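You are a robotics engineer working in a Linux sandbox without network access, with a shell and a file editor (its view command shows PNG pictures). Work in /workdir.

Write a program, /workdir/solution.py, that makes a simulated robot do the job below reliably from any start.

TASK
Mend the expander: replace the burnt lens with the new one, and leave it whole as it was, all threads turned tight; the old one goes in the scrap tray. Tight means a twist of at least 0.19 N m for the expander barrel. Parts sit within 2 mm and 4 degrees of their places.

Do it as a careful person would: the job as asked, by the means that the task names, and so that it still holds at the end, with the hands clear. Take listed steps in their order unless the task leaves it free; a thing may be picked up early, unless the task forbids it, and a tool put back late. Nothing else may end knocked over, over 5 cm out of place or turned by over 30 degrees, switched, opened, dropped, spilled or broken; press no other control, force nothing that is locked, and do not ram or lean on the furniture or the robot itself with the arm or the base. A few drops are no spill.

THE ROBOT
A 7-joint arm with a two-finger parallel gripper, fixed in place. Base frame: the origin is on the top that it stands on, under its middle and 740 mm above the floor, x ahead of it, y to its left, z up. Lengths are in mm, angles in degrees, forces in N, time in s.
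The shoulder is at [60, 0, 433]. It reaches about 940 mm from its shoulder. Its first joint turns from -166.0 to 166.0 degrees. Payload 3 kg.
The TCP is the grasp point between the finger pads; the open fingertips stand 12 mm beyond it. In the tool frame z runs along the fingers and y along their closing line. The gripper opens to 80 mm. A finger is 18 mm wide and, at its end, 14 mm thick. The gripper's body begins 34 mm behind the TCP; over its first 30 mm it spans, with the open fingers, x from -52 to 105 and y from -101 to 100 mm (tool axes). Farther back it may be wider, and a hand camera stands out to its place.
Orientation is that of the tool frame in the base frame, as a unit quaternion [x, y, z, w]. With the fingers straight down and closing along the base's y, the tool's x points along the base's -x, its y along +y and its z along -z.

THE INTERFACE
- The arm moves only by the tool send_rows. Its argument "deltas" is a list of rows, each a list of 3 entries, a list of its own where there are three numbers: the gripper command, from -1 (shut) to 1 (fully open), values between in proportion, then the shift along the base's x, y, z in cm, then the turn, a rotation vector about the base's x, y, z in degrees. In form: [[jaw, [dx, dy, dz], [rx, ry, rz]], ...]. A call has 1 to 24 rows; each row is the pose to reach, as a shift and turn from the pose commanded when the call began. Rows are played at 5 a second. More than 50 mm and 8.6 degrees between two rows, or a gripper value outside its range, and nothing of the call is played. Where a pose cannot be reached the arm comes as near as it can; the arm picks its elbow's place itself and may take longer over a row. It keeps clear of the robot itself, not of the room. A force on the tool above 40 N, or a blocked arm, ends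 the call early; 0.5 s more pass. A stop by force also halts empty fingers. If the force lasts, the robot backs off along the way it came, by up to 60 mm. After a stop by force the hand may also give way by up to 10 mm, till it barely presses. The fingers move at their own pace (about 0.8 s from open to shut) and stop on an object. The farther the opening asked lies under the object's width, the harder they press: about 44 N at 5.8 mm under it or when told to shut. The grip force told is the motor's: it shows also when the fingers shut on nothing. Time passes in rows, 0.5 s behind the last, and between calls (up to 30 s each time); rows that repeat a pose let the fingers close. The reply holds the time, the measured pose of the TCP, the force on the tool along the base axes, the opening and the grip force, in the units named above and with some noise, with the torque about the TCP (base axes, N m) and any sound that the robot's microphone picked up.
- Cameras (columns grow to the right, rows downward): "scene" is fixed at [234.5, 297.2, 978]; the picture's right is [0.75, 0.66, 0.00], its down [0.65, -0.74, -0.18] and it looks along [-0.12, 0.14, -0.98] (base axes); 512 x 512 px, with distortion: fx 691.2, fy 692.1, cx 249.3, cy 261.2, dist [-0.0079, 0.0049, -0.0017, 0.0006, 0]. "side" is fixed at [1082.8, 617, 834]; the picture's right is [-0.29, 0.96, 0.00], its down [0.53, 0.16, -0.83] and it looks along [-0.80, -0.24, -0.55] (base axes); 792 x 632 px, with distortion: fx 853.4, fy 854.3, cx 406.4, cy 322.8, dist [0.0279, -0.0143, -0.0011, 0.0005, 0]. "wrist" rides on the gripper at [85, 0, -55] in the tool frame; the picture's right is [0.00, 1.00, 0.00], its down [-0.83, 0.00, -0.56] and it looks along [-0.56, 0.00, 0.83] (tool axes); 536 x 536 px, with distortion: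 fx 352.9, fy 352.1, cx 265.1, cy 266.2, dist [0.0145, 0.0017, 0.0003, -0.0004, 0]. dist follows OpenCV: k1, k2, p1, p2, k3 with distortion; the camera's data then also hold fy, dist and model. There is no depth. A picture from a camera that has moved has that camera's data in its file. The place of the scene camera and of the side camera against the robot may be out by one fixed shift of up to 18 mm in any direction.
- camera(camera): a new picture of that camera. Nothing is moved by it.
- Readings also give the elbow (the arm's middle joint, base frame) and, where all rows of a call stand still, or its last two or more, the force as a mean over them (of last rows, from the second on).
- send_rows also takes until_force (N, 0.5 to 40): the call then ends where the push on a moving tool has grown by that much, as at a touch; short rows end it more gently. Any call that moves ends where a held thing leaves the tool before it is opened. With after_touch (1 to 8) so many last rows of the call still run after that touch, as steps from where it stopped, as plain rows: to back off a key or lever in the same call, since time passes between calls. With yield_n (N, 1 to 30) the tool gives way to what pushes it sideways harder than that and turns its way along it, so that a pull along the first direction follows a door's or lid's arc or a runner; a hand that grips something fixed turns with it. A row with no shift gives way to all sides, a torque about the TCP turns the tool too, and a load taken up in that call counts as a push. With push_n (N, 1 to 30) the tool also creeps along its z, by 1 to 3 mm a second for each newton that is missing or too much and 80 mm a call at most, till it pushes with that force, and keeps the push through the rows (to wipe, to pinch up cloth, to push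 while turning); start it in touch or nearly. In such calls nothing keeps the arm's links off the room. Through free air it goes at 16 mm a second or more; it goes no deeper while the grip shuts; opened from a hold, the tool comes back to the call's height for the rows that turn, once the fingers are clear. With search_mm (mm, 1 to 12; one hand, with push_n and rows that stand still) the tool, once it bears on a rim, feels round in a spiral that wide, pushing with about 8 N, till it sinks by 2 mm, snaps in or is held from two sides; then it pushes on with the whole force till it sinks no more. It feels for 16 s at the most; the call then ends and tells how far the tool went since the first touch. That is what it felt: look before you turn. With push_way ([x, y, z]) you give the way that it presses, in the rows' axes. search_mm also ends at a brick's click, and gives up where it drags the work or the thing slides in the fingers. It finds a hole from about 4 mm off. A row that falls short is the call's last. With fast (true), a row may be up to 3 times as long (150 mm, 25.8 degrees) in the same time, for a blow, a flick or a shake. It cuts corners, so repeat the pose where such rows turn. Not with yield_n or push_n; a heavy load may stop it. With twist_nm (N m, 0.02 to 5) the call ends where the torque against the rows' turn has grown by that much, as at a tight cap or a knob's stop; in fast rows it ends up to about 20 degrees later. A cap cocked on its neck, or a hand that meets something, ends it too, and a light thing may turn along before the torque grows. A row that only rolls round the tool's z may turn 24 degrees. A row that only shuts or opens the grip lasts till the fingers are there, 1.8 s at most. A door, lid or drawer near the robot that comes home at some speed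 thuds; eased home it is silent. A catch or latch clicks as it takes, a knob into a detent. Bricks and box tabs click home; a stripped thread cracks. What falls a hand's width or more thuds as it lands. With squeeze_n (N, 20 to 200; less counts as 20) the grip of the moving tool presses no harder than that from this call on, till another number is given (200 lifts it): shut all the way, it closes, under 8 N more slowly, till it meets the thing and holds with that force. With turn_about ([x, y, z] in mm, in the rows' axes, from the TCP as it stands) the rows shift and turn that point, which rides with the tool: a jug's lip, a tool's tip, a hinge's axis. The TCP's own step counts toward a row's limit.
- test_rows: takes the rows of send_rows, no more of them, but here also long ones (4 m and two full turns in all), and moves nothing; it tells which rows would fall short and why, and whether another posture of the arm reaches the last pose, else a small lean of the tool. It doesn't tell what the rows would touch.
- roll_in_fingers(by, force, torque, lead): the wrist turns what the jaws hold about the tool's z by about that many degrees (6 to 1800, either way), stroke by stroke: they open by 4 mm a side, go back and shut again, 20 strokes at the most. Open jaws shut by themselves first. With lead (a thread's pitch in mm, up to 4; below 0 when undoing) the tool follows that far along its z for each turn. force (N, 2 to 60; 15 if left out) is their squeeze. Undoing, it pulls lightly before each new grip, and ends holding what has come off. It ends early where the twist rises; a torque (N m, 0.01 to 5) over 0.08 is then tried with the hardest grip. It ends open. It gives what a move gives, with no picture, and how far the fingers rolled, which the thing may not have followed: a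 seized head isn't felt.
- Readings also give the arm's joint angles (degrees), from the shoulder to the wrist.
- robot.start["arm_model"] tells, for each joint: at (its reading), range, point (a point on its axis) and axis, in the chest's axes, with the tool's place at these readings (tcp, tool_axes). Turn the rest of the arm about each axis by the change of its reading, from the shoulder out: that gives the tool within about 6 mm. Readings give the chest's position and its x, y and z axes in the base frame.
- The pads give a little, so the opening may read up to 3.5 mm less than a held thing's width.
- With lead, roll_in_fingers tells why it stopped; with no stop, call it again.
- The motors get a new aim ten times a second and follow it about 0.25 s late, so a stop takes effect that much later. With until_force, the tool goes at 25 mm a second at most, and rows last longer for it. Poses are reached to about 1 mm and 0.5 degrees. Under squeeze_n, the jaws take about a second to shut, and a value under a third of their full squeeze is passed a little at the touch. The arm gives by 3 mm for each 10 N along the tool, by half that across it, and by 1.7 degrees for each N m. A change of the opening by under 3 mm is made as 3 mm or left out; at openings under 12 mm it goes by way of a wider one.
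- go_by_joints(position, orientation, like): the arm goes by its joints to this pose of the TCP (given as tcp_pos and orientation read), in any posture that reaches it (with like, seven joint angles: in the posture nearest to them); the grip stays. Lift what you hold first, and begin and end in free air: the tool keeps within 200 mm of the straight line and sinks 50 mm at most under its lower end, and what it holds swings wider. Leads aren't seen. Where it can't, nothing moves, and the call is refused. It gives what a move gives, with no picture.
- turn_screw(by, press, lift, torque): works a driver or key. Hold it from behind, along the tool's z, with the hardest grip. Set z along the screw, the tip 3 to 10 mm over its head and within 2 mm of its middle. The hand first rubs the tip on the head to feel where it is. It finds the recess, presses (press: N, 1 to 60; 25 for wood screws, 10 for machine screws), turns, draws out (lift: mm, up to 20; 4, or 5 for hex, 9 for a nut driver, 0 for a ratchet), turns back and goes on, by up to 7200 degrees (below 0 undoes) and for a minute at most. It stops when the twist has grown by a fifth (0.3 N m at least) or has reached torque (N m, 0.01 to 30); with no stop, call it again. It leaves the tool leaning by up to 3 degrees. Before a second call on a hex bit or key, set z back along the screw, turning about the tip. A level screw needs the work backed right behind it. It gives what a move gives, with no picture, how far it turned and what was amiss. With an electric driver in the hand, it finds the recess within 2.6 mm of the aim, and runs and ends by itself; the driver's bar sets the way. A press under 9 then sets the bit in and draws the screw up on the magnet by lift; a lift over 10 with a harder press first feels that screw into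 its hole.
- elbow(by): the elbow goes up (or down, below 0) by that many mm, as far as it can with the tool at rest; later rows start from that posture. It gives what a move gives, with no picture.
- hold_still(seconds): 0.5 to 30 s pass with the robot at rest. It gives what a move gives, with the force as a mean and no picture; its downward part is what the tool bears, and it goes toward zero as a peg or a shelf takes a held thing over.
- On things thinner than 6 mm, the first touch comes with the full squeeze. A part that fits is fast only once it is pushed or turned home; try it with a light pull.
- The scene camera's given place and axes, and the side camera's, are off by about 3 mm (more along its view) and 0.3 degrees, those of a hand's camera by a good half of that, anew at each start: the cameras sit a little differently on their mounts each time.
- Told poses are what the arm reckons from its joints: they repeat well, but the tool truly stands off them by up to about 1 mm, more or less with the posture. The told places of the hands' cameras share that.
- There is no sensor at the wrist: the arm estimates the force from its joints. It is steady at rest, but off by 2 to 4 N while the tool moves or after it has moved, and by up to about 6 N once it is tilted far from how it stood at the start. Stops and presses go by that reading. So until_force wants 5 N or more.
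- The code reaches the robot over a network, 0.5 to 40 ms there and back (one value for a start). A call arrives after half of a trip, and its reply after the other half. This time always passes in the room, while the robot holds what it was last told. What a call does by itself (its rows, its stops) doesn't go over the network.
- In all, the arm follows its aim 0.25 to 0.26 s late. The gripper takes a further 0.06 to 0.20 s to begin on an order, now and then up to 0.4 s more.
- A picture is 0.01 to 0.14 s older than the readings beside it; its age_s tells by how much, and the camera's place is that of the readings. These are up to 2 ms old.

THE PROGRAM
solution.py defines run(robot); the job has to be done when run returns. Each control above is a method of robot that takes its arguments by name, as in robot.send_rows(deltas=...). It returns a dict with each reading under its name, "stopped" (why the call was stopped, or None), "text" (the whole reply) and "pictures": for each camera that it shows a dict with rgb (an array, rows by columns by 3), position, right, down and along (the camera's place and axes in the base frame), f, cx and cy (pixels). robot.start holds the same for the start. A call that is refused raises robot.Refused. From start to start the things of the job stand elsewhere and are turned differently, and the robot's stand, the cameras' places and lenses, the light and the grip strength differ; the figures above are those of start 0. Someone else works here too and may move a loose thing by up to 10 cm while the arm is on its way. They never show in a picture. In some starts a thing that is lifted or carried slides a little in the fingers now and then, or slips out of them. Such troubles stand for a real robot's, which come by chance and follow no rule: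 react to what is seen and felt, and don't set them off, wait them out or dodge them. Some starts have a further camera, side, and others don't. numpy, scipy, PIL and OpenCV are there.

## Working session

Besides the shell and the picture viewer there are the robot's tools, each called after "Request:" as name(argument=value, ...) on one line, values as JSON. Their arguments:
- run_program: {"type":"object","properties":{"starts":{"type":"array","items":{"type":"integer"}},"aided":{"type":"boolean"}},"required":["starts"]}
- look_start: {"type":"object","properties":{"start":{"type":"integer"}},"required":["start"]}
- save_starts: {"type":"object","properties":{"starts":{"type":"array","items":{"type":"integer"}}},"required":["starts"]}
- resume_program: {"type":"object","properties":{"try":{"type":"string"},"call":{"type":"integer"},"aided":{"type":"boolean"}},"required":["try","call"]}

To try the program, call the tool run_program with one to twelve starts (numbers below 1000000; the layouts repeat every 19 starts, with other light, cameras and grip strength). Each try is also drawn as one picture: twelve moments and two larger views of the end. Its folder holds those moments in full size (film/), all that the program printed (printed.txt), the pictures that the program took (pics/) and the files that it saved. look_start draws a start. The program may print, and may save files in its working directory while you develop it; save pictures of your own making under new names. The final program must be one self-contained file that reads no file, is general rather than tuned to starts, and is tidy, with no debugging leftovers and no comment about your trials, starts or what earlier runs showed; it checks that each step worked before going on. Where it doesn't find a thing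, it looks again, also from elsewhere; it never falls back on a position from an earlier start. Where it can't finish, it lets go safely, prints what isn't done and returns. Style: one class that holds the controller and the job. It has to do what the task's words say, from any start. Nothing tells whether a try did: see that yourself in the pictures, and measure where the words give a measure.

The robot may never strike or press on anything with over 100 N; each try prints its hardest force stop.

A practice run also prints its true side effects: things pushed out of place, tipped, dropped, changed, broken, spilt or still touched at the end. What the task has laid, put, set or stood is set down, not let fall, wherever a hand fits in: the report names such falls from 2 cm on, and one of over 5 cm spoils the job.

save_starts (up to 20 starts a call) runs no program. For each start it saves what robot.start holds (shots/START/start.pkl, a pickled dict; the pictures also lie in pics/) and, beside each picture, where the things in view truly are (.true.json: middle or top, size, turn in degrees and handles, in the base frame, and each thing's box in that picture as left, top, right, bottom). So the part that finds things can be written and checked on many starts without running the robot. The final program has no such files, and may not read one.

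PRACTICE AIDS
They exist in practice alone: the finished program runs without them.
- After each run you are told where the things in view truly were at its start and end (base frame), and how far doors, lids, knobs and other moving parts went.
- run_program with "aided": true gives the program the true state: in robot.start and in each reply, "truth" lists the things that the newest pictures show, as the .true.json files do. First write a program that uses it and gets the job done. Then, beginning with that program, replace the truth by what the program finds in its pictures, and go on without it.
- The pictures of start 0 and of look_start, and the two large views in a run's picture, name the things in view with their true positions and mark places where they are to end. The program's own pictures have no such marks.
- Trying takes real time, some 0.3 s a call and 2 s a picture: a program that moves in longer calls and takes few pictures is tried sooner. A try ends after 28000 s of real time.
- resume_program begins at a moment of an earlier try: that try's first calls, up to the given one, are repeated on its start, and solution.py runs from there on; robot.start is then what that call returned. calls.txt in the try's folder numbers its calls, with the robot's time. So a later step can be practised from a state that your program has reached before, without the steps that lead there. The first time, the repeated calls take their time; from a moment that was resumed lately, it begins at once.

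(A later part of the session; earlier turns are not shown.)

View /workdir/w/a.png

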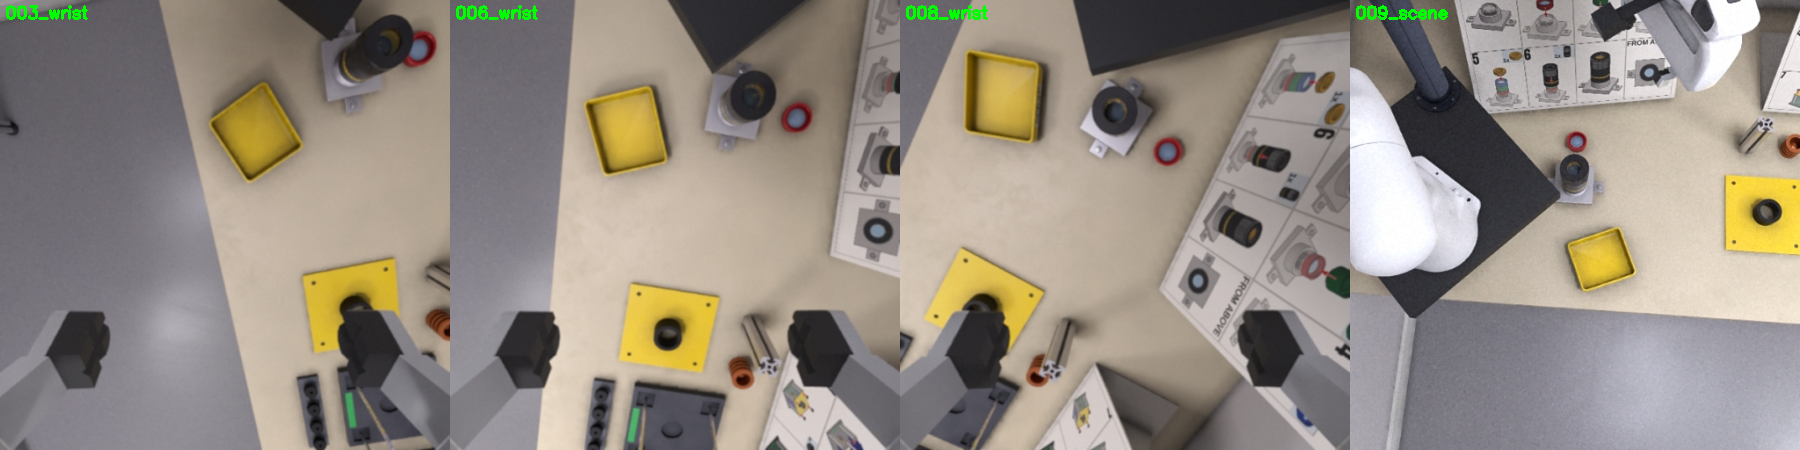

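```bash
cd /workdir; ls; ls w runs; cat w/lib.py; cat w/s1.py; cat w/base.py
```

```text
pics
runs
shots
solution.py
start0
w
runs:
002_start2
003_start2
004_start2
005_start2
006_start2
007_start2
008_start2
009_start2
010_start2
011_start2
012_start15
013_start15
014_start5

w:
a.png
aim.py
b.png
base.py
k2.py
kin.py
kin0.py
lib.py
m_scene.png
m_side.png
m_wrist.png
mont.py
plate.py
s1.py
sheet.py
tr.py
import pickle,json,cv2,numpy as np
def load(s): return pickle.load(open(f'/workdir/shots/{s}/start.pkl','rb'))
def truth(s):
    seen={}
    for c in ('scene','side','wrist'):
        try: t=json.load(open(f'/workdir/shots/{s}/pics/000_{c}.true.json'))
        except: continue
        for th in t['things']: seen.setdefault(th['name'],th)
    return seen
def proj(p,X):
    X=np.asarray(X,float); d=X-np.asarray(p['position'])
    z=d@np.asarray(p['along']); x=d@np.asarray(p['right'])/z; y=d@np.asarray(p['down'])/z
    k1,k2,p1,p2,k3=p.get('dist',[0]*5); r2=x*x+y*y; g=1+k1*r2+k2*r2**2+k3*r2**3
    xd=x*g+2*p1*x*y+p2*(r2+2*x*x); yd=y*g+p1*(r2+2*y*y)+2*p2*x*y
    return np.stack([p['f']*xd+p['cx'],p.get('fy',p['f'])*yd+p['cy']],-1)
def ortho(p,z,x0,x1,y0,y1,res=1.0):
    xs=np.arange(x0,x1,res); ys=np.arange(y1,y0,-res)
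    X,Y=np.meshgrid(xs,ys); uv=proj(p,np.stack([X,Y,np.full_like(X,z)],-1)).astype(np.float32)
    return cv2.remap(p['rgb'],uv[...,0],uv[...,1],cv2.INTER_LINEAR)
import numpy as np, pickle
from scipy.spatial.transform import Rotation
np.set_printoptions(precision=1,suppress=True,linewidth=200)
def upright(yaw, lean=0.0):
    return Rotation.from_euler("ZXY", [yaw, 180, lean], degrees=True).as_matrix()
def heading(a):
    return np.array([np.cos(np.radians(a)), np.sin(np.radians(a))])
class A:
    def __init__(self, robot):
        self.robot=robot; self.now=robot.start
        m=robot.start['arm_model']; ax=np.array(robot.start['chest axes'],float); o=np.array(robot.start['chest position'],float)
        self.zero=np.array(m['at']); self.limits=np.array(m['range']).T
        self.pivots=np.array(m['point'])@ax+o; self.axes=np.array(m['axis'])@ax; self.axes/=np.linalg.norm(self.axes,axis=1,keepdims=True)
        self.tcp0=np.array(m['tcp'])@ax+o; self.tool0=Rotation.from_quat(robot.start['orientation']).as_matrix()
    def forward(self,q):
        n=len(q); rot=np.tile(np.eye(3),(n,1,1)); shift=np.zeros((n,3)); pivots=[]; axes=[]
        for j in range(7):
            pivots.append(rot@self.pivots[j]+shift); axes.append(rot@self.axes[j])
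            rot=rot@Rotation.from_rotvec(np.outer(q[:,j]-self.zero[j],self.axes[j]),degrees=True).as_matrix()
            shift=pivots[-1]-rot@self.pivots[j]
        return rot@self.tcp0+shift, rot@self.tool0, np.stack(pivots,1), np.stack(axes,1)
    def solve(self,q,pos,rot,rounds=30):
        for _ in range(rounds):
            tcp,tool,piv,ax=self.forward(q)
            err=np.hstack([pos-tcp,200*Rotation.from_matrix(rot@tool.transpose(0,2,1)).as_rotvec()])
            jac=np.concatenate([np.cross(ax,tcp[:,None]-piv),200*ax],2)
            step=np.degrees(jac@np.linalg.solve(jac.transpose(0,2,1)@jac+25*np.eye(6),err[...,None]))[...,0]
            q=np.clip(q+step/np.maximum(1,np.abs(step).max(1,keepdims=True)/20),*self.limits)
        return q,np.linalg.norm(err,axis=1)
    def joints(self,pos,rot,like):
        self.now=self.robot.go_by_joints(position=[float(v) for v in pos],orientation=list(Rotation.from_matrix(rot).as_quat()),like=[float(v) for v in like])
        print('gbj',self.now['time_s'],self.now['tcp_pos'],np.array(like),self.now['joint angles'],self.now['stopped'])
def run(robot):
    a=A(robot); p=robot.start['pictures']['scene']
    aim=p['position']-p['along']*p['position'][2]/p['along'][2]
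    az=np.degrees(np.arctan2(aim[1],aim[0]-60)); log=[]
    up=400-a.now['tcp_pos'][2]
    a.now=robot.send_rows(deltas=[[1,[0,0,up/40*k],[0,0,0]] for k in range(1,5)])
    for d in (-22,0,22):
        pos=np.r_[np.array([60,0])+380*heading(az+d),400]; rot=upright(az+d+180,20)
        q,e=a.solve(np.array([[az+d,-20,0,145,0,35,0.]]),pos,rot)
        print(e,rot[:,2])
        a.joints(pos,rot,q[0]); log.append(robot.camera(camera='wrist'))
    log.append(robot.camera(camera='scene'))
    pickle.dump(log,open('log.pkl','wb'))
import numpy as np, cv2, pickle
from scipy.spatial.transform import Rotation as Rot
np.set_printoptions(precision=2,suppress=True,linewidth=160)
def pose_R(yaw,lean=0.0):
    # yaw: direction of tool x in the base frame
    return Rot.from_euler('z',yaw,degrees=True)*Rot.from_euler('x',180,degrees=True)*Rot.from_euler('y',lean,degrees=True)
class X:
    def __init__(s,robot):
        s.r=robot; s.last=robot.start; s.jaw=s.last['width']/40-1; s.truth={}; s.n=0; s.log=[]; s.note(robot.start,'start')
    def note(s,rep,tag=''):
        if 'tcp_pos' in rep: s.last=rep
        for t in rep.get('truth',[]) or []: s.truth[t['name']]=t
        if 'tcp_pos' in rep and tag!='pic':
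            m=s.R().as_matrix()
            print(tag,'t',rep['time_s'],'p',rep['tcp_pos'],'yaw %.1f'%s.yaw(),'z',m[:,2].round(3).tolist(),'F',rep.get('contact_force'),'T',rep.get('wrist_torque'),'w',rep.get('width'),rep.get('finger_force'),'q',[int(v) for v in rep.get('joint angles')],(rep['stopped'] or '')[:70])
        extra=[l for l in rep['text'].split('\n') if not l.startswith('stop') and l.split(':')[0] not in ('mean force','time_s','tcp_pos','orientation','contact_force','wrist_torque','width','finger_force','joint angles','elbow',"joints allow a turn about the tool's z of",'taken','chest position','chest axes')]
        if extra: print('    ',extra)
        return rep
    def p(s): return np.array(s.last['tcp_pos'],float)
    def R(s): return Rot.from_quat(s.last['orientation'])
    def yaw(s):
        m=s.R().as_matrix(); return np.degrees(np.arctan2(m[0,1],-m[1,1]))
    def rows(s,pos,turn=0,step=40,n=None,rv=None):
        d=np.array(pos,float)-s.p()
        rv=np.array([0,0,turn],float) if rv is None else rv
        n=n or max(1,int(np.ceil(max(np.linalg.norm(d)/step,np.linalg.norm(rv)/8.4))))
        return [[s.jaw,list(d*k/n/10),list(rv*k/n)] for k in range(1,n+1)]
    def go(s,pos,turn=0,step=40,tag='go',**kw):
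        rows=s.rows(pos,turn,step)
        if len(rows)>24:
            s.go((np.array(pos)+s.p())/2,turn/2,step,tag,**kw); return s.go(pos,turn/2,step,tag,**kw)
        return s.note(s.r.send_rows(deltas=rows,**kw),tag)
    def test(s,pos,turn=0):
        rep=s.r.test_rows(deltas=s.rows(pos,turn,n=8)); print('test',pos,turn,rep['text'])
    def grip(s,w,**kw):
        s.jaw=float(np.clip(w/40-1,-1,1)); return s.note(s.r.send_rows(deltas=[[s.jaw,[0,0,0],[0,0,0]]]*2,**kw),'grip')
    def pic(s,cam='wrist'):
        rep=s.r.camera(camera=cam); s.note(rep,'pic'); s.log.append(rep); pickle.dump(s.log,open('log.pkl','wb')); return rep
    def show(s):
        for k,t in s.truth.items():
            if 'lens' in k or 'ring' in k or 'barrel' in k or 'spacer' in k or 'base' in k or 'mount' in k: print('     ',k,t.get('centre'),t.get('size'),t.get('yaw'),t.get('tilt'),t.get('foot_top_z'))
def best_q(pos,yaw,phs):
    best=(-99,None)
    rad=np.degrees(np.arctan2(pos[1],pos[0]-60))
    for ph in phs:
        for q in ik(np.array(pos,float),poseR(yaw),-np.radians(rad-180+ph-yaw)):
            m=np.minimum(q-LO,HI-q).min()
            if q[1]>0 and fk(q)[2][2]>550 and m>best[0]: best=(m,q)
    return best
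def joints(x,pos,yaw,phs):
    m,q=best_q(pos,yaw,phs); print('plan',m,q)
    return x.note(x.r.go_by_joints(position=[float(v) for v in pos],orientation=list(pose_R(yaw).as_quat()),like=list(q)),'gbj')
class Y(X):
    """tracks the commanded pose"""
    def __init__(s,robot):
        super().__init__(robot); s.sync()
    def sync(s): s.cp=s.p(); s.cR=s.R()
    def cyaw(s):
        m=s.cR.as_matrix(); return np.degrees(np.arctan2(m[0,1],-m[1,1]))
    def to(s,pos=None,yaw=None,step=30,hold=0,tag='to',**kw):
        pos=s.cp if pos is None else np.array(pos,float)
        R=pose_R(s.cyaw() if yaw is None else yaw)
        d=pos-s.cp; rv=(R*s.cR.inv()).as_rotvec(degrees=True)
        n=max(1,int(np.ceil(max(np.linalg.norm(d)/step,np.linalg.norm(rv)/8.4))))
        if n+hold>24:
            s.to(s.cp+d/2,s.cyaw()+rv[2]/2,step,0,tag,**kw); return s.to(pos,yaw,step,hold,tag,**kw)
        rows=[[s.jaw,list(d*min(k,n)/n/10),list(rv*min(k,n)/n)] for k in range(1,n+1+hold)]
        rep=s.note(s.r.send_rows(deltas=rows,**kw),tag)
        s.cp,s.cR=pos,R
        if rep['stopped']: s.sync()
        return rep
    def roll(s,deg,rate=20,tag='roll',**kw):
        n=int(np.ceil(abs(deg)/rate)); ax=-s.cR.as_matrix()[:,2]
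        rep=s.note(s.r.send_rows(deltas=[[s.jaw,[0,0,0],list(ax*deg*k/n)] for k in range(1,n+1)],**kw),tag)
        s.cR=Rot.from_rotvec(ax*deg,degrees=True)*s.cR
        if rep['stopped']: s.sync()
        return rep
    def up(s,dz,**kw): return s.to(s.cp+[0,0,dz],**kw)
```

```bash
cd /workdir; cat w/sheet.py; cat w/kin.py | head -120; ls shots/0 shots/0/pics; cat shots/0/pics/000_scene.true.json; cat shots/0/pics/000_wrist.json
```

```text
import sys,glob,cv2,numpy as np,os
d=sys.argv[1]; pat=sys.argv[2] if len(sys.argv)>2 else '*'; sz=int(sys.argv[3]) if len(sys.argv)>3 else 536; cols=int(sys.argv[4]) if len(sys.argv)>4 else 3
lo=int(sys.argv[5]) if len(sys.argv)>5 else 1; hi=int(sys.argv[6]) if len(sys.argv)>6 else 9999
fs=[f for f in sorted(glob.glob(f'/workdir/runs/{d}*/pics/*{pat}.png')) if lo<=int(os.path.basename(f).split('_')[0])<=hi]
ims=[]
for f in fs:
    im=cv2.imread(f); k=sz/max(im.shape[:2]); im=cv2.resize(im,None,fx=k,fy=k,interpolation=cv2.INTER_AREA)
    o=np.zeros((sz,sz,3),np.uint8); o[:im.shape[0],:im.shape[1]]=im[:sz,:sz]
    cv2.putText(o,os.path.basename(f)[:-4],(5,18),0,0.55,(0,255,0),2); ims.append(o)
while len(ims)%cols: ims.append(np.zeros_like(ims[0]))
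cv2.imwrite('/workdir/w/a.png',np.vstack([np.hstack(ims[i:i+cols]) for i in range(0,len(ims),cols)]))
print(len(fs))
import numpy as np
from scipy.spatial.transform import Rotation as Rot
LO=np.array([-164,-99,-164,6,-164,-33,-209.]);HI=np.array([164,99,164,174,164,179,119.])
S=np.array([60,0,433.])
def rz(a): c,s=np.cos(a),np.sin(a); return np.array([[c,-s,0],[s,c,0],[0,0,1]])
def ry(a): c,s=np.cos(a),np.sin(a); return np.array([[c,0,s],[0,1,0],[-s,0,c]])
def fk(q):
    q=np.radians(q)
    R=rz(q[0])@ry(q[1])@rz(q[2]); E=S+R@[82.5,0,316]
    R=R@ry(q[3]); W=E+R@[-82.5,0,384]
    R=R@rz(q[4])@ry(q[5]-np.pi); F=W+R@[88,0,-107]
    R=R@rz(-q[6]); T=F+R@[0,0,-100]
    return T,R@np.diag([-1,1,-1]),E,W
def ik(p,R,phi):
    """all solutions with wrist centre in direction phi (tool frame) from the tool axis"""
    out=[]
    z=R[:,2]; u=R@[np.cos(phi),np.sin(phi),0]
    W=p-207*z+88*u; d=W-S; L=np.linalg.norm(d)
    a=np.hypot(316,82.5);b=np.hypot(384,82.5)
    c=(a*a+b*b-L*L)/(2*a*b)
    if abs(c)>1: return out
    q4=np.pi-np.arccos(c)+np.arctan2(82.5,316)+np.arctan2(82.5,384)
    v=np.array([82.5,0,316])+ry(q4)@[-82.5,0,384]; v/=L   # in frame 3
    f3=ry(q4)@[0,0,1]; ca=f3@v; dh=d/L
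    ax6=np.cross(-z,-u)
    e1=np.cross(dh,ax6); e1/=np.linalg.norm(e1); e2=np.cross(e1,dh)
    k2=-ca*(dh@ax6)/(e2@ax6); r=1-ca*ca-k2*k2
    if r<0: return out
    for sg in (1,-1):
        f=ca*dh+k2*e2+sg*np.sqrt(r)*e1
        def fr(a,b):
            c=np.cross(a,b);c/=np.linalg.norm(c);return np.stack([a,c,np.cross(a,c)],1)
        R3=fr(dh,f)@fr(v,f3).T
        for s2 in (1,-1):
            q2=s2*np.arccos(R3[2,2]); q1=np.arctan2(s2*R3[1,2],s2*R3[0,2]); q3=np.arctan2(s2*R3[2,1],-s2*R3[2,0])
            R4=R3@ry(q4); a6=R4.T@ax6; q5=np.arctan2(-a6[0],a6[1])
            R5=R4@rz(q5); zz=R5.T@(-z); q6=(np.arctan2(zz[0],zz[2])+np.pi+np.pi/2)%(2*np.pi)-np.pi/2
            R6=R5@ry(q6-np.pi); xx=R6.T@(-R[:,0]); q7=-np.arctan2(xx[1],xx[0])
            if q7>np.radians(135): q7-=2*np.pi
            out.append(np.degrees([q1,q2,q3,q4,q5,q6,q7]))
    return out
def poseR(yaw): return rz(np.radians(yaw))@np.diag([1,-1,-1])
if __name__=='__main__':
    np.set_printoptions(precision=0,suppress=True,linewidth=160)
    print(fk([38.42,-29.49,0.47,154.15,0.3,55.36,38.66]))
    print(fk([-45.7,-98.4,86.8,173.9,87.7,98.7,-39.4]))
    for z in (15,45,90,130,180,230):
        print('z',z)
        for ph in range(0,181,15):
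            for q in ik(np.array([285,0,z]),poseR(0),np.radians(180-ph)):
                m=np.minimum(q-LO,HI-q)[:6].min()
                T,R,E,W=fk(q)
                assert np.linalg.norm(T-[285,0,z])<.1
                if m>0: print('  ',ph,q,'m %.0f'%m,E,W)
shots/0:
pics
start.pkl

shots/0/pics:
000_scene.json
000_scene.png
000_scene.true.json
000_side.json
000_side.png
000_side.true.json
000_wrist.json
000_wrist.png
000_wrist.true.json
{"time_s": 0.0, "things": [{"name": "new lens", "centre": [234.0, 335.0, 9.0], "size": [42.0, 42.0, 18.0], "yaw": 35.0, "tilt": 0, "foot_top_z": [0.0, 18.0], "box": [249, 365, 280, 396]}, {"name": "output lens", "centre": [94.0, 302.0, 83.0], "size": [42.0, 42.0, 18.0], "yaw": 45.0, "tilt": 0, "foot_top_z": [74.0, 92.0], "box": [159, 317, 178, 336]}, {"name": "pressure ring", "centre": [94.0, 302.0, 95.0], "size": [42.0, 42.0, 15.0], "yaw": 45.0, "tilt": 0, "foot_top_z": [87.0, 102.0], "box": [156, 315, 178, 336]}, {"name": "expander barrel", "centre": [94.0, 302.0, 69.0], "size": [54.0, 54.0, 77.0], "yaw": 45.0, "tilt": 0, "foot_top_z": [30.0, 108.0], "box": [145, 304, 192, 350]}, {"name": "exp scrap", "top": [122.0, 473.0, 4.0], "size": [104.0, 94.0], "yaw": 52.0}]}{"position": [260.5, 231.3, 446.6], "right": [-0.0, 1.0, -0.0005], "down": [0.8276, 0.0003, 0.5613], "along": [0.5613, -0.0003, -0.8276], "f": 352.9, "cx": 265.1, "cy": 266.2, "fy": 352.1, "dist": [0.0145, 0.0017, 0.0003, -0.0004, 0], "model": "radial", "age_s": 0.029}
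```

Request:
run_program(starts=[0,1,2,3,4,6,7,8,9,10,11,12], aided=true)

```text
start 0: the program ran to its end; ended at 6 s after 8 calls; force stops 0; side effects: none; picture: runs/015_start0/film.png
truly, at the start (base frame, mm): new lens middle [234.0, 335.0, 9.0], turned 35.0 degrees; output lens middle [94.0, 302.0, 83.0], turned 45.0 degrees; pressure ring middle [94.0, 302.0, 95.0], turned 45.0 degrees; expander barrel middle [94.0, 302.0, 69.0], turned 45.0 degrees; exp scrap top [122.0, 473.0, 4.0], turned 52.0 degrees
truly, at the end (base frame, mm): new lens middle [234.0, 335.0, 9.0], turned 35.0 degrees; output lens middle [94.0, 302.0, 83.0], turned 45.0 degrees; pressure ring middle [94.0, 302.0, 95.0], turned 45.0 degrees; expander barrel middle [94.0, 302.0, 69.0], turned 45.0 degrees; exp scrap top [122.0, 473.0, 4.0], turned 52.0 degrees; expander leaflet middle [-66.0, 603.0, 133.0], turned 42.0 degrees; scrap tray middle [122.0, 473.0, 13.0], turned 52.0 degrees
[0.] [-0.2 -0.3 -0.9]
gbj 3.1 [244.0, 332.3, 400.5] [ 61.  -14.7   0.  137.    0.   77.8   0. ] [58.4, -14.9, 2.7, 137.0, 0.3, 77.8, -0.5] None
[0.] [-0.  -0.3 -0.9]
gbj 4.5 [105.9, 377.2, 399.8] [ 83.  -14.7   0.  137.    0.   77.8   0. ] [81.1, -14.6, 2.0, 136.8, 0.2, 78.0, -0.4] None
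[0.] [ 0.1 -0.3 -0.9]
gbj 6.1 [-38.9, 366.8, 399.7] [105.  -14.7   0.  137.    0.   77.8   0. ] [101.3, -14.8, 3.6, 137.1, 0.7, 77.7, -0.4] None

start 1: the program ran to its end; ended at 7 s after 8 calls; force stops 0; side effects: none; picture: runs/015_start1/film.png
truly, at the start (base frame, mm): new lens middle [30.0, -475.0, 9.0], turned 64.0 degrees; output lens middle [97.0, -280.0, 83.0], turned -90.0 degrees; pressure ring middle [97.0, -280.0, 95.0], turned -90.0 degrees; expander barrel middle [97.0, -280.0, 69.0], turned -90.0 degrees; exp scrap top [163.0, -451.0, 4.0], turned -103.0 degrees; scrap tray middle [163.0, -451.0, 13.0], turned -103.0 degrees; slotted post middle [207.0, -635.0, 55.0], turned -92.0 degrees; guard roof middle [62.0, -670.0, 16.0], turned -90.0 degrees; beam dump middle [207.0, -725.0, 18.0], turned -90.0 degrees
truly, at the end (base frame, mm): new lens middle [30.0, -475.0, 9.0], turned 64.0 degrees; output lens middle [97.0, -280.0, 83.0], turned -90.0 degrees; pressure ring middle [97.0, -280.0, 95.0], turned -90.0 degrees; expander barrel middle [97.0, -280.0, 69.0], turned -90.0 degrees; exp scrap top [163.0, -451.0, 4.0], turned -103.0 degrees; expander leaflet middle [396.0, -194.0, 133.0], turned -93.0 degrees; scrap tray middle [163.0, -451.0, 13.0], turned -103.0 degrees
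[0.] [ 0.   0.3 -0.9]
gbj 4.2 [6.6, -376.2, 399.9] [-98.1 -14.8   0.1 137.   -0.   77.8   0.1] [-95.6, -14.7, -2.4, 136.9, -0.3, 77.8, 0.5] None
[0.] [-0.1  0.3 -0.9]
gbj 5.8 [152.1, -368.7, 399.7] [-76.1 -14.8   0.1 137.   -0.   77.8   0.1] [-75.4, -14.7, -0.5, 136.9, -0.2, 77.9, 0.3] None
[0.] [-0.2  0.3 -0.9]
gbj 7.4 [283.2, -307.3, 399.7] [-54.1 -14.7   0.1 137.   -0.   77.8   0.1] [-53.0, -14.9, -1.0, 137.1, -0.2, 77.6, 0.2] None

start 2: the program ran to its end; ended at 7 s after 8 calls; force stops 0; side effects: none; picture: runs/015_start2/film.png
truly, at the start (base frame, mm): new lens middle [262.0, -25.0, 9.0], turned 94.0 degrees; output lens middle [280.0, 47.0, 83.0], turned 0.0 degrees; pressure ring middle [280.0, 47.0, 95.0], turned 0.0 degrees; expander barrel middle [280.0, 47.0, 69.0], turned 0.0 degrees; exp scrap top [495.0, 92.0, 4.0], turned -2.0 degrees; scrap tray middle [495.0, 92.0, 13.0], turned -2.0 degrees; slotted post middle [635.0, 157.0, 55.0], turned -2.0 degrees; guard roof middle [670.0, 12.0, 16.0], turned 0.0 degrees; beam dump middle [725.0, 157.0, 18.0], turned 0.0 degrees
truly, at the end (base frame, mm): new lens middle [262.0, -25.0, 9.0], turned 94.0 degrees; output lens middle [280.0, 47.0, 83.0], turned 0.0 degrees; pressure ring middle [280.0, 47.0, 95.0], turned 0.0 degrees; expander barrel middle [280.0, 47.0, 69.0], turned 0.0 degrees; exp scrap top [495.0, 92.0, 4.0], turned -2.0 degrees; expander leaflet middle [165.0, 327.0, 133.0], turned -12.0 degrees
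[0.] [-0.3  0.  -0.9]
gbj 2.7 [439.5, -14.4, 400.3] [ -2.2 -14.8   0.  137.   -0.   77.7  -0. ] [-2.0, -14.9, -0.1, 137.1, -0.1, 77.7, 0.0] None
[0.] [-0.3 -0.1 -0.9]
gbj 4.4 [417.5, 128.3, 400.0] [ 19.8 -14.8   0.  137.   -0.   77.7  -0. ] [17.1, -14.7, 2.5, 136.9, 0.5, 77.9, -0.7] None
[0.] [-0.3 -0.2 -0.9]
gbj 6.6 [343.7, 252.5, 400.0] [ 41.8 -14.8   0.  137.   -0.   77.7  -0. ] [40.2, -14.8, 1.4, 137.1, 0.3, 77.8, -0.3] None

start 3: the program ran to its end; ended at 7 s after 8 calls; force stops 0; side effects: none; picture: runs/015_start3/film.png
truly, at the start (base frame, mm): new lens middle [297.0, -6.0, 9.0], turned 123.0 degrees; output lens middle [280.0, 147.0, 83.0], turned 0.0 degrees; pressure ring middle [280.0, 147.0, 95.0], turned 0.0 degrees; expander barrel middle [280.0, 147.0, 69.0], turned 0.0 degrees; exp scrap top [411.0, 175.0, 4.0], turned -78.0 degrees; expander leaflet middle [303.0, 429.0, 133.0], turned 12.0 degrees; scrap tray middle [411.0, 175.0, 13.0], turned -78.0 degrees
truly, at the end (base frame, mm): new lens middle [297.0, -6.0, 9.0], turned 123.0 degrees; output lens middle [280.0, 147.0, 83.0], turned 0.0 degrees; pressure ring middle [280.0, 147.0, 95.0], turned 0.0 degrees; expander barrel middle [280.0, 147.0, 69.0], turned 0.0 degrees; exp scrap top [411.0, 175.0, 4.0], turned -78.0 degrees; expander leaflet middle [303.0, 429.0, 133.0], turned 12.0 degrees; scrap tray middle [411.0, 175.0, 13.0], turned -78.0 degrees; slotted post middle [635.0, 257.0, 55.0], turned -2.0 degrees
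[0.] [-0.3  0.1 -0.9]
gbj 4.2 [431.5, -78.3, 400.1] [-11.9 -14.8   0.  137.   -0.   77.8  -0. ] [-11.5, -14.8, -0.3, 137.0, -0.2, 77.7, -0.1] None
[0.] [-0.3 -0.1 -0.9]
gbj 5.7 [434.4, 66.7, 399.8] [ 10.1 -14.8   0.  137.   -0.   77.8  -0. ] [8.3, -14.5, 1.8, 136.8, 0.4, 78.0, -0.3] None
[0.] [-0.3 -0.2 -0.9]
gbj 7.2 [381.9, 202.2, 400.0] [ 32.1 -14.8   0.  137.   -0.   77.8  -0. ] [30.5, -14.6, 1.6, 136.8, 0.4, 78.0, -0.4] None

start 4: the program ran to its end; ended at 7 s after 8 calls; force stops 0; side effects: none; picture: runs/015_start4/film.png
truly, at the start (base frame, mm): new lens middle [180.0, -280.0, 9.0], turned 153.0 degrees; output lens middle [97.0, -280.0, 83.0], turned -90.0 degrees; pressure ring middle [97.0, -280.0, 95.0], turned -90.0 degrees; expander barrel middle [97.0, -280.0, 69.0], turned -90.0 degrees; exp scrap top [175.0, -489.0, 4.0], turned -88.0 degrees; scrap tray middle [175.0, -489.0, 13.0], turned -88.0 degrees; slotted post middle [207.0, -635.0, 55.0], turned -92.0 degrees; expander leaflet middle [364.0, -250.0, 133.0], turned -95.0 degrees
truly, at the end (base frame, mm): new lens middle [180.0, -280.0, 9.0], turned 153.0 degrees; output lens middle [97.0, -280.0, 83.0], turned -90.0 degrees; pressure ring middle [97.0, -280.0, 95.0], turned -90.0 degrees; expander barrel middle [97.0, -280.0, 69.0], turned -90.0 degrees; exp scrap top [175.0, -489.0, 4.0], turned -88.0 degrees; expander leaflet middle [364.0, -250.0, 133.0], turned -95.0 degrees; scrap tray middle [175.0, -489.0, 13.0], turned -88.0 degrees
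[0.] [ 0.1  0.3 -0.9]
gbj 4.3 [-13.0, -372.9, 399.6] [-101.   -14.7   -0.   137.     0.    77.8    0. ] [-101.6, -14.9, 0.5, 137.2, 0.1, 77.6, -0.2] None
[0.] [-0.1  0.3 -0.9]
gbj 5.9 [132.3, -373.0, 399.9] [-79.1 -14.7  -0.  137.    0.   77.8   0. ] [-82.0, -15.0, 2.8, 137.2, 0.7, 77.5, -0.7] None
[0.] [-0.2  0.3 -0.9]
gbj 7.3 [266.7, -318.5, 399.8] [-57.1 -14.7  -0.  137.    0.   77.8   0. ] [-57.3, -14.8, 0.4, 137.0, -0.2, 77.8, 0.3] None

start 6: the program ran to its end; ended at 7 s after 8 calls; force stops 0; side effects: none; picture: runs/015_start6/film.png
truly, at the start (base frame, mm): new lens middle [4.0, -293.0, 9.0], turned 114.0 degrees; output lens middle [97.0, -280.0, 83.0], turned -90.0 degrees; pressure ring middle [97.0, -280.0, 95.0], turned -90.0 degrees; expander barrel middle [97.0, -280.0, 69.0], turned -90.0 degrees; exp scrap top [118.0, -437.0, 4.0], turned 117.0 degrees; expander leaflet middle [384.0, -355.0, 133.0], turned -93.0 degrees; scrap tray middle [118.0, -437.0, 13.0], turned 117.0 degrees
truly, at the end (base frame, mm): new lens middle [4.0, -293.0, 9.0], turned 114.0 degrees; output lens middle [97.0, -280.0, 83.0], turned -90.0 degrees; pressure ring middle [97.0, -280.0, 95.0], turned -90.0 degrees; expander barrel middle [97.0, -280.0, 69.0], turned -90.0 degrees; exp scrap top [118.0, -437.0, 4.0], turned 117.0 degrees; expander leaflet middle [384.0, -355.0, 133.0], turned -93.0 degrees; scrap tray middle [118.0, -437.0, 13.0], turned 117.0 degrees
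[0.] [ 0.1  0.3 -0.9]
gbj 4.2 [-31.5, -368.7, 400.0] [-104.   -14.8   -0.   137.    -0.    77.7    0. ] [-100.5, -14.7, -3.3, 136.9, -0.6, 77.9, 0.8] None
[0.] [-0.   0.3 -0.9]
gbj 5.5 [113.3, -376.3, 399.7] [-82.  -14.8  -0.  137.   -0.   77.7   0. ] [-82.6, -14.8, 0.7, 137.1, 0.0, 77.6, -0.1] None
[0.] [-0.2  0.3 -0.9]
gbj 7.0 [250.1, -328.4, 399.8] [-60.  -14.8  -0.  137.   -0.   77.7   0. ] [-60.9, -14.7, 1.0, 137.0, 0.2, 77.9, -0.2] None

start 7: the program ran to its end; ended at 7 s after 8 calls; force stops 0; side effects: none; picture: runs/015_start7/film.png
truly, at the start (base frame, mm): new lens middle [347.0, -17.0, 9.0], turned 150.0 degrees; output lens middle [280.0, 97.0, 83.0], turned 0.0 degrees; pressure ring middle [280.0, 97.0, 95.0], turned 0.0 degrees; expander barrel middle [280.0, 97.0, 69.0], turned 0.0 degrees; exp scrap top [419.0, 124.0, 4.0], turned 118.0 degrees; scrap tray middle [419.0, 124.0, 13.0], turned 118.0 degrees; slotted post middle [635.0, 207.0, 55.0], turned -2.0 degrees; expander leaflet middle [304.0, 388.0, 133.0], turned 1.0 degrees; guard roof middle [670.0, 62.0, 16.0], turned 0.0 degrees; beam dump middle [725.0, 207.0, 18.0], turned 0.0 degrees
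truly, at the end (base frame, mm): new lens middle [347.0, -17.0, 9.0], turned 150.0 degrees; output lens middle [280.0, 97.0, 83.0], turned 0.0 degrees; pressure ring middle [280.0, 97.0, 95.0], turned 0.0 degrees; expander barrel middle [280.0, 97.0, 69.0], turned 0.0 degrees; exp scrap top [419.0, 124.0, 4.0], turned 118.0 degrees; scrap tray middle [419.0, 124.0, 13.0], turned 118.0 degrees; expander leaflet middle [304.0, 388.0, 133.0], turned 1.0 degrees; slotted post middle [635.0, 207.0, 55.0], turned -2.0 degrees
[0.] [-0.3  0.1 -0.9]
gbj 3.3 [417.4, -128.6, 400.2] [-19.7 -14.7  -0.  137.    0.   77.8  -0. ] [-19.0, -14.8, -0.8, 137.0, 0.0, 77.8, 0.0] None
[0.] [-0.3 -0.  -0.9]
gbj 5.0 [439.4, 15.6, 399.8] [  2.3 -14.8  -0.  137.    0.   77.8  -0. ] [2.0, -14.7, 0.3, 137.0, 0.0, 77.8, 0.0] None
[0.] [-0.3 -0.1 -0.9]
gbj 6.6 [406.5, 156.3, 399.8] [ 24.3 -14.8  -0.  137.    0.   77.8  -0. ] [23.3, -14.8, 1.0, 137.1, 0.2, 77.6, -0.2] None

start 8: the program ran to its end; ended at 7 s after 8 calls; force stops 0; side effects: none; picture: runs/015_start8/film.png
truly, at the start (base frame, mm): new lens middle [270.0, 280.0, 9.0], turned 39.0 degrees; output lens middle [94.0, 302.0, 83.0], turned 45.0 degrees; pressure ring middle [94.0, 302.0, 95.0], turned 45.0 degrees; expander barrel middle [94.0, 302.0, 69.0], turned 45.0 degrees; exp scrap top [240.0, 414.0, 4.0], turned 160.0 degrees; slotted post middle [267.0, 631.0, 55.0], turned 43.0 degrees; scrap tray middle [240.0, 414.0, 13.0], turned 160.0 degrees; expander leaflet middle [-78.0, 431.0, 133.0], turned 55.0 degrees; guard roof middle [394.0, 553.0, 16.0], turned 45.0 degrees; beam dump middle [331.0, 694.0, 18.0], turned 45.0 degrees
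truly, at the end (base frame, mm): new lens middle [270.0, 280.0, 9.0], turned 39.0 degrees; output lens middle [94.0, 302.0, 83.0], turned 45.0 degrees; pressure ring middle [94.0, 302.0, 95.0], turned 45.0 degrees; expander barrel middle [94.0, 302.0, 69.0], turned 45.0 degrees; exp scrap top [240.0, 414.0, 4.0], turned 160.0 degrees; expander leaflet middle [-78.0, 431.0, 133.0], turned 55.0 degrees; scrap tray middle [240.0, 414.0, 13.0], turned 160.0 degrees
[0.] [-0.2 -0.2 -0.9]
gbj 4.3 [328.9, 268.1, 399.7] [ 44.9 -14.8  -0.  137.   -0.   77.7  -0. ] [46.1, -14.9, -1.1, 137.2, -0.3, 77.6, 0.3] None
[0.] [-0.1 -0.3 -0.9]
gbj 5.8 [208.9, 349.8, 399.6] [ 66.9 -14.8  -0.  137.   -0.   77.7  -0. ] [67.1, -14.7, -0.2, 137.0, 0.0, 77.8, 0.0] None
[0.] [-0.  -0.3 -0.9]
gbj 7.2 [66.8, 380.0, 400.0] [ 88.9 -14.8  -0.  137.   -0.   77.7  -0. ] [89.5, -14.9, -0.6, 137.1, 0.0, 77.7, 0.0] None

start 9: the program ran to its end; ended at 6 s after 8 calls; force stops 0; side effects: none; picture: runs/015_start9/film.png
truly, at the start (base frame, mm): new lens middle [261.0, 327.0, 9.0], turned 105.0 degrees; output lens middle [94.0, 302.0, 83.0], turned 45.0 degrees; pressure ring middle [94.0, 302.0, 95.0], turned 45.0 degrees; expander barrel middle [94.0, 302.0, 69.0], turned 45.0 degrees; exp scrap top [178.0, 454.0, 4.0], turned 27.0 degrees; guard roof middle [394.0, 553.0, 16.0], turned 45.0 degrees; scrap tray middle [178.0, 454.0, 13.0], turned 27.0 degrees; slotted post middle [267.0, 631.0, 55.0], turned 43.0 degrees; knurled nut middle [569.0, 586.0, 15.0], turned 45.0 degrees
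truly, at the end (base frame, mm): new lens middle [261.0, 327.0, 9.0], turned 105.0 degrees; output lens middle [94.0, 302.0, 83.0], turned 45.0 degrees; pressure ring middle [94.0, 302.0, 95.0], turned 45.0 degrees; expander barrel middle [94.0, 302.0, 69.0], turned 45.0 degrees; exp scrap top [178.0, 454.0, 4.0], turned 27.0 degrees; expander leaflet middle [-140.0, 460.0, 133.0], turned 42.0 degrees; scrap tray middle [178.0, 454.0, 13.0], turned 27.0 degrees
[0.] [-0.2 -0.3 -0.9]
gbj 3.3 [292.2, 300.4, 399.9] [ 52.4 -14.7   0.  137.   -0.   77.8   0. ] [53.2, -14.8, -0.8, 137.0, -0.2, 77.8, 0.1] None
[0.] [-0.1 -0.3 -0.9]
gbj 4.8 [161.7, 366.1, 399.8] [ 74.4 -14.7   0.  137.   -0.   77.8   0. ] [70.5, -14.8, 3.9, 137.0, 0.6, 77.8, -0.4] None
[0.] [ 0.  -0.3 -0.9]
gbj 6.3 [17.8, 377.3, 400.0] [ 96.4 -14.8   0.  137.   -0.   77.8   0. ] [98.1, -14.9, -1.6, 137.1, -0.3, 77.7, 0.2] None

start 10: the program ran to its end; ended at 7 s after 8 calls; force stops 0; side effects: none; picture: runs/015_start10/film.png
truly, at the start (base frame, mm): new lens middle [378.0, -21.0, 9.0], turned 133.0 degrees; output lens middle [280.0, 47.0, 83.0], turned 0.0 degrees; pressure ring middle [280.0, 47.0, 95.0], turned 0.0 degrees; expander barrel middle [280.0, 47.0, 69.0], turned 0.0 degrees; exp scrap top [496.0, 13.0, 4.0], turned -84.0 degrees; scrap tray middle [496.0, 13.0, 13.0], turned -84.0 degrees; guard roof middle [670.0, 12.0, 16.0], turned 0.0 degrees
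truly, at the end (base frame, mm): new lens middle [378.0, -21.0, 9.0], turned 133.0 degrees; output lens middle [280.0, 47.0, 83.0], turned 0.0 degrees; pressure ring middle [280.0, 47.0, 95.0], turned 0.0 degrees; expander barrel middle [280.0, 47.0, 69.0], turned 0.0 degrees; exp scrap top [496.0, 13.0, 4.0], turned -84.0 degrees; expander leaflet middle [258.0, 286.0, 133.0], turned -13.0 degrees
[0.] [-0.3 -0.  -0.9]
gbj 3.5 [438.6, 35.4, 399.7] [  5.3 -14.8   0.  137.    0.   77.8  -0. ] [4.9, -14.6, 0.6, 136.9, -0.1, 77.9, 0.1] None
[0.] [-0.3 -0.2 -0.9]
gbj 5.2 [397.6, 174.0, 399.7] [ 27.3 -14.8   0.  137.    0.   77.8  -0. ] [27.8, -14.9, -0.5, 137.2, -0.1, 77.5, 0.2] None
[0.] [-0.2 -0.3 -0.9]
gbj 6.7 [307.7, 288.3, 400.0] [ 49.3 -14.8   0.  137.    0.   77.8  -0. ] [47.8, -14.9, 1.3, 137.1, 0.5, 77.7, -0.5] None

start 11: the program ran to its end; ended at 7 s after 8 calls; force stops 0; side effects: none; picture: runs/015_start11/film.png
truly, at the start (base frame, mm): new lens middle [168.0, -356.0, 9.0], turned -170.0 degrees; output lens middle [97.0, -280.0, 83.0], turned -90.0 degrees; pressure ring middle [97.0, -280.0, 95.0], turned -90.0 degrees; expander barrel middle [97.0, -280.0, 69.0], turned -90.0 degrees; exp scrap top [30.0, -448.0, 4.0], turned -21.0 degrees; slotted post middle [207.0, -635.0, 55.0], turned -92.0 degrees; scrap tray middle [30.0, -448.0, 13.0], turned -21.0 degrees; guard roof middle [62.0, -670.0, 16.0], turned -90.0 degrees; expander leaflet middle [337.0, -291.0, 133.0], turned -97.0 degrees; beam dump middle [207.0, -725.0, 18.0], turned -90.0 degrees
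truly, at the end (base frame, mm): new lens middle [168.0, -356.0, 9.0], turned -170.0 degrees; output lens middle [97.0, -280.0, 83.0], turned -90.0 degrees; pressure ring middle [97.0, -280.0, 95.0], turned -90.0 degrees; expander barrel middle [97.0, -280.0, 69.0], turned -90.0 degrees; exp scrap top [30.0, -448.0, 4.0], turned -21.0 degrees; expander leaflet middle [337.0, -291.0, 133.0], turned -97.0 degrees; scrap tray middle [30.0, -448.0, 13.0], turned -21.0 degrees; slotted post middle [207.0, -635.0, 55.0], turned -92.0 degrees
[0.] [ 0.1  0.3 -0.9]
gbj 4.5 [-98.7, -345.6, 399.8] [-114.6  -14.7   -0.   136.9    0.    77.8   -0. ] [-111.2, -14.7, -3.3, 136.9, -0.7, 77.8, 0.6] None
[0.] [ 0.   0.3 -0.9]
gbj 5.9 [42.5, -379.7, 399.4] [-92.6 -14.7  -0.  136.9   0.   77.8  -0. ] [-91.2, -14.5, -1.3, 136.8, -0.3, 78.0, 0.2] None
[0.] [-0.1  0.3 -0.9]
gbj 7.4 [186.4, -358.4, 400.0] [-70.6 -14.7  -0.1 136.9  -0.   77.8  -0.1] [-69.7, -14.7, -0.7, 136.9, -0.3, 77.9, 0.3] None

start 12: the program ran to its end; ended at 7 s after 8 calls; force stops 0; side effects: none; picture: runs/015_start12/film.png
truly, at the start (base frame, mm): new lens middle [49.0, 349.0, 9.0], turned -9.0 degrees; output lens middle [153.0, 330.0, 83.0], turned 90.0 degrees; pressure ring middle [153.0, 330.0, 95.0], turned 90.0 degrees; expander barrel middle [153.0, 330.0, 69.0], turned 90.0 degrees; exp scrap top [129.0, 543.0, 4.0], turned 88.0 degrees; scrap tray middle [129.0, 543.0, 13.0], turned 88.0 degrees; slotted post middle [43.0, 685.0, 55.0], turned 88.0 degrees; guard roof middle [188.0, 720.0, 16.0], turned 90.0 degrees; expander leaflet middle [-131.0, 447.0, 133.0], turned 99.0 degrees
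truly, at the end (base frame, mm): new lens middle [49.0, 349.0, 9.0], turned -9.0 degrees; output lens middle [153.0, 330.0, 83.0], turned 90.0 degrees; pressure ring middle [153.0, 330.0, 95.0], turned 90.0 degrees; expander barrel middle [153.0, 330.0, 69.0], turned 90.0 degrees; exp scrap top [129.0, 543.0, 4.0], turned 88.0 degrees; expander leaflet middle [-131.0, 447.0, 133.0], turned 99.0 degrees; scrap tray middle [129.0, 543.0, 13.0], turned 88.0 degrees
[0.] [-0.2 -0.3 -0.9]
gbj 4.0 [301.1, 293.7, 399.5] [ 50.7 -14.8   0.  137.   -0.   77.8   0. ] [51.5, -14.5, -0.9, 136.8, -0.1, 78.0, -0.1] None
[0.] [-0.1 -0.3 -0.9]
gbj 5.5 [172.5, 363.5, 400.4] [ 72.7 -14.8   0.  137.   -0.   77.8   0. ] [70.3, -14.8, 2.4, 137.0, 0.6, 77.7, -0.7] None
[0.] [ 0.  -0.3 -0.9]
gbj 7.0 [28.7, 378.4, 399.9] [ 94.7 -14.8   0.  137.   -0.   77.8   0. ] [96.3, -14.8, -1.4, 137.0, -0.4, 77.8, 0.5] None
```

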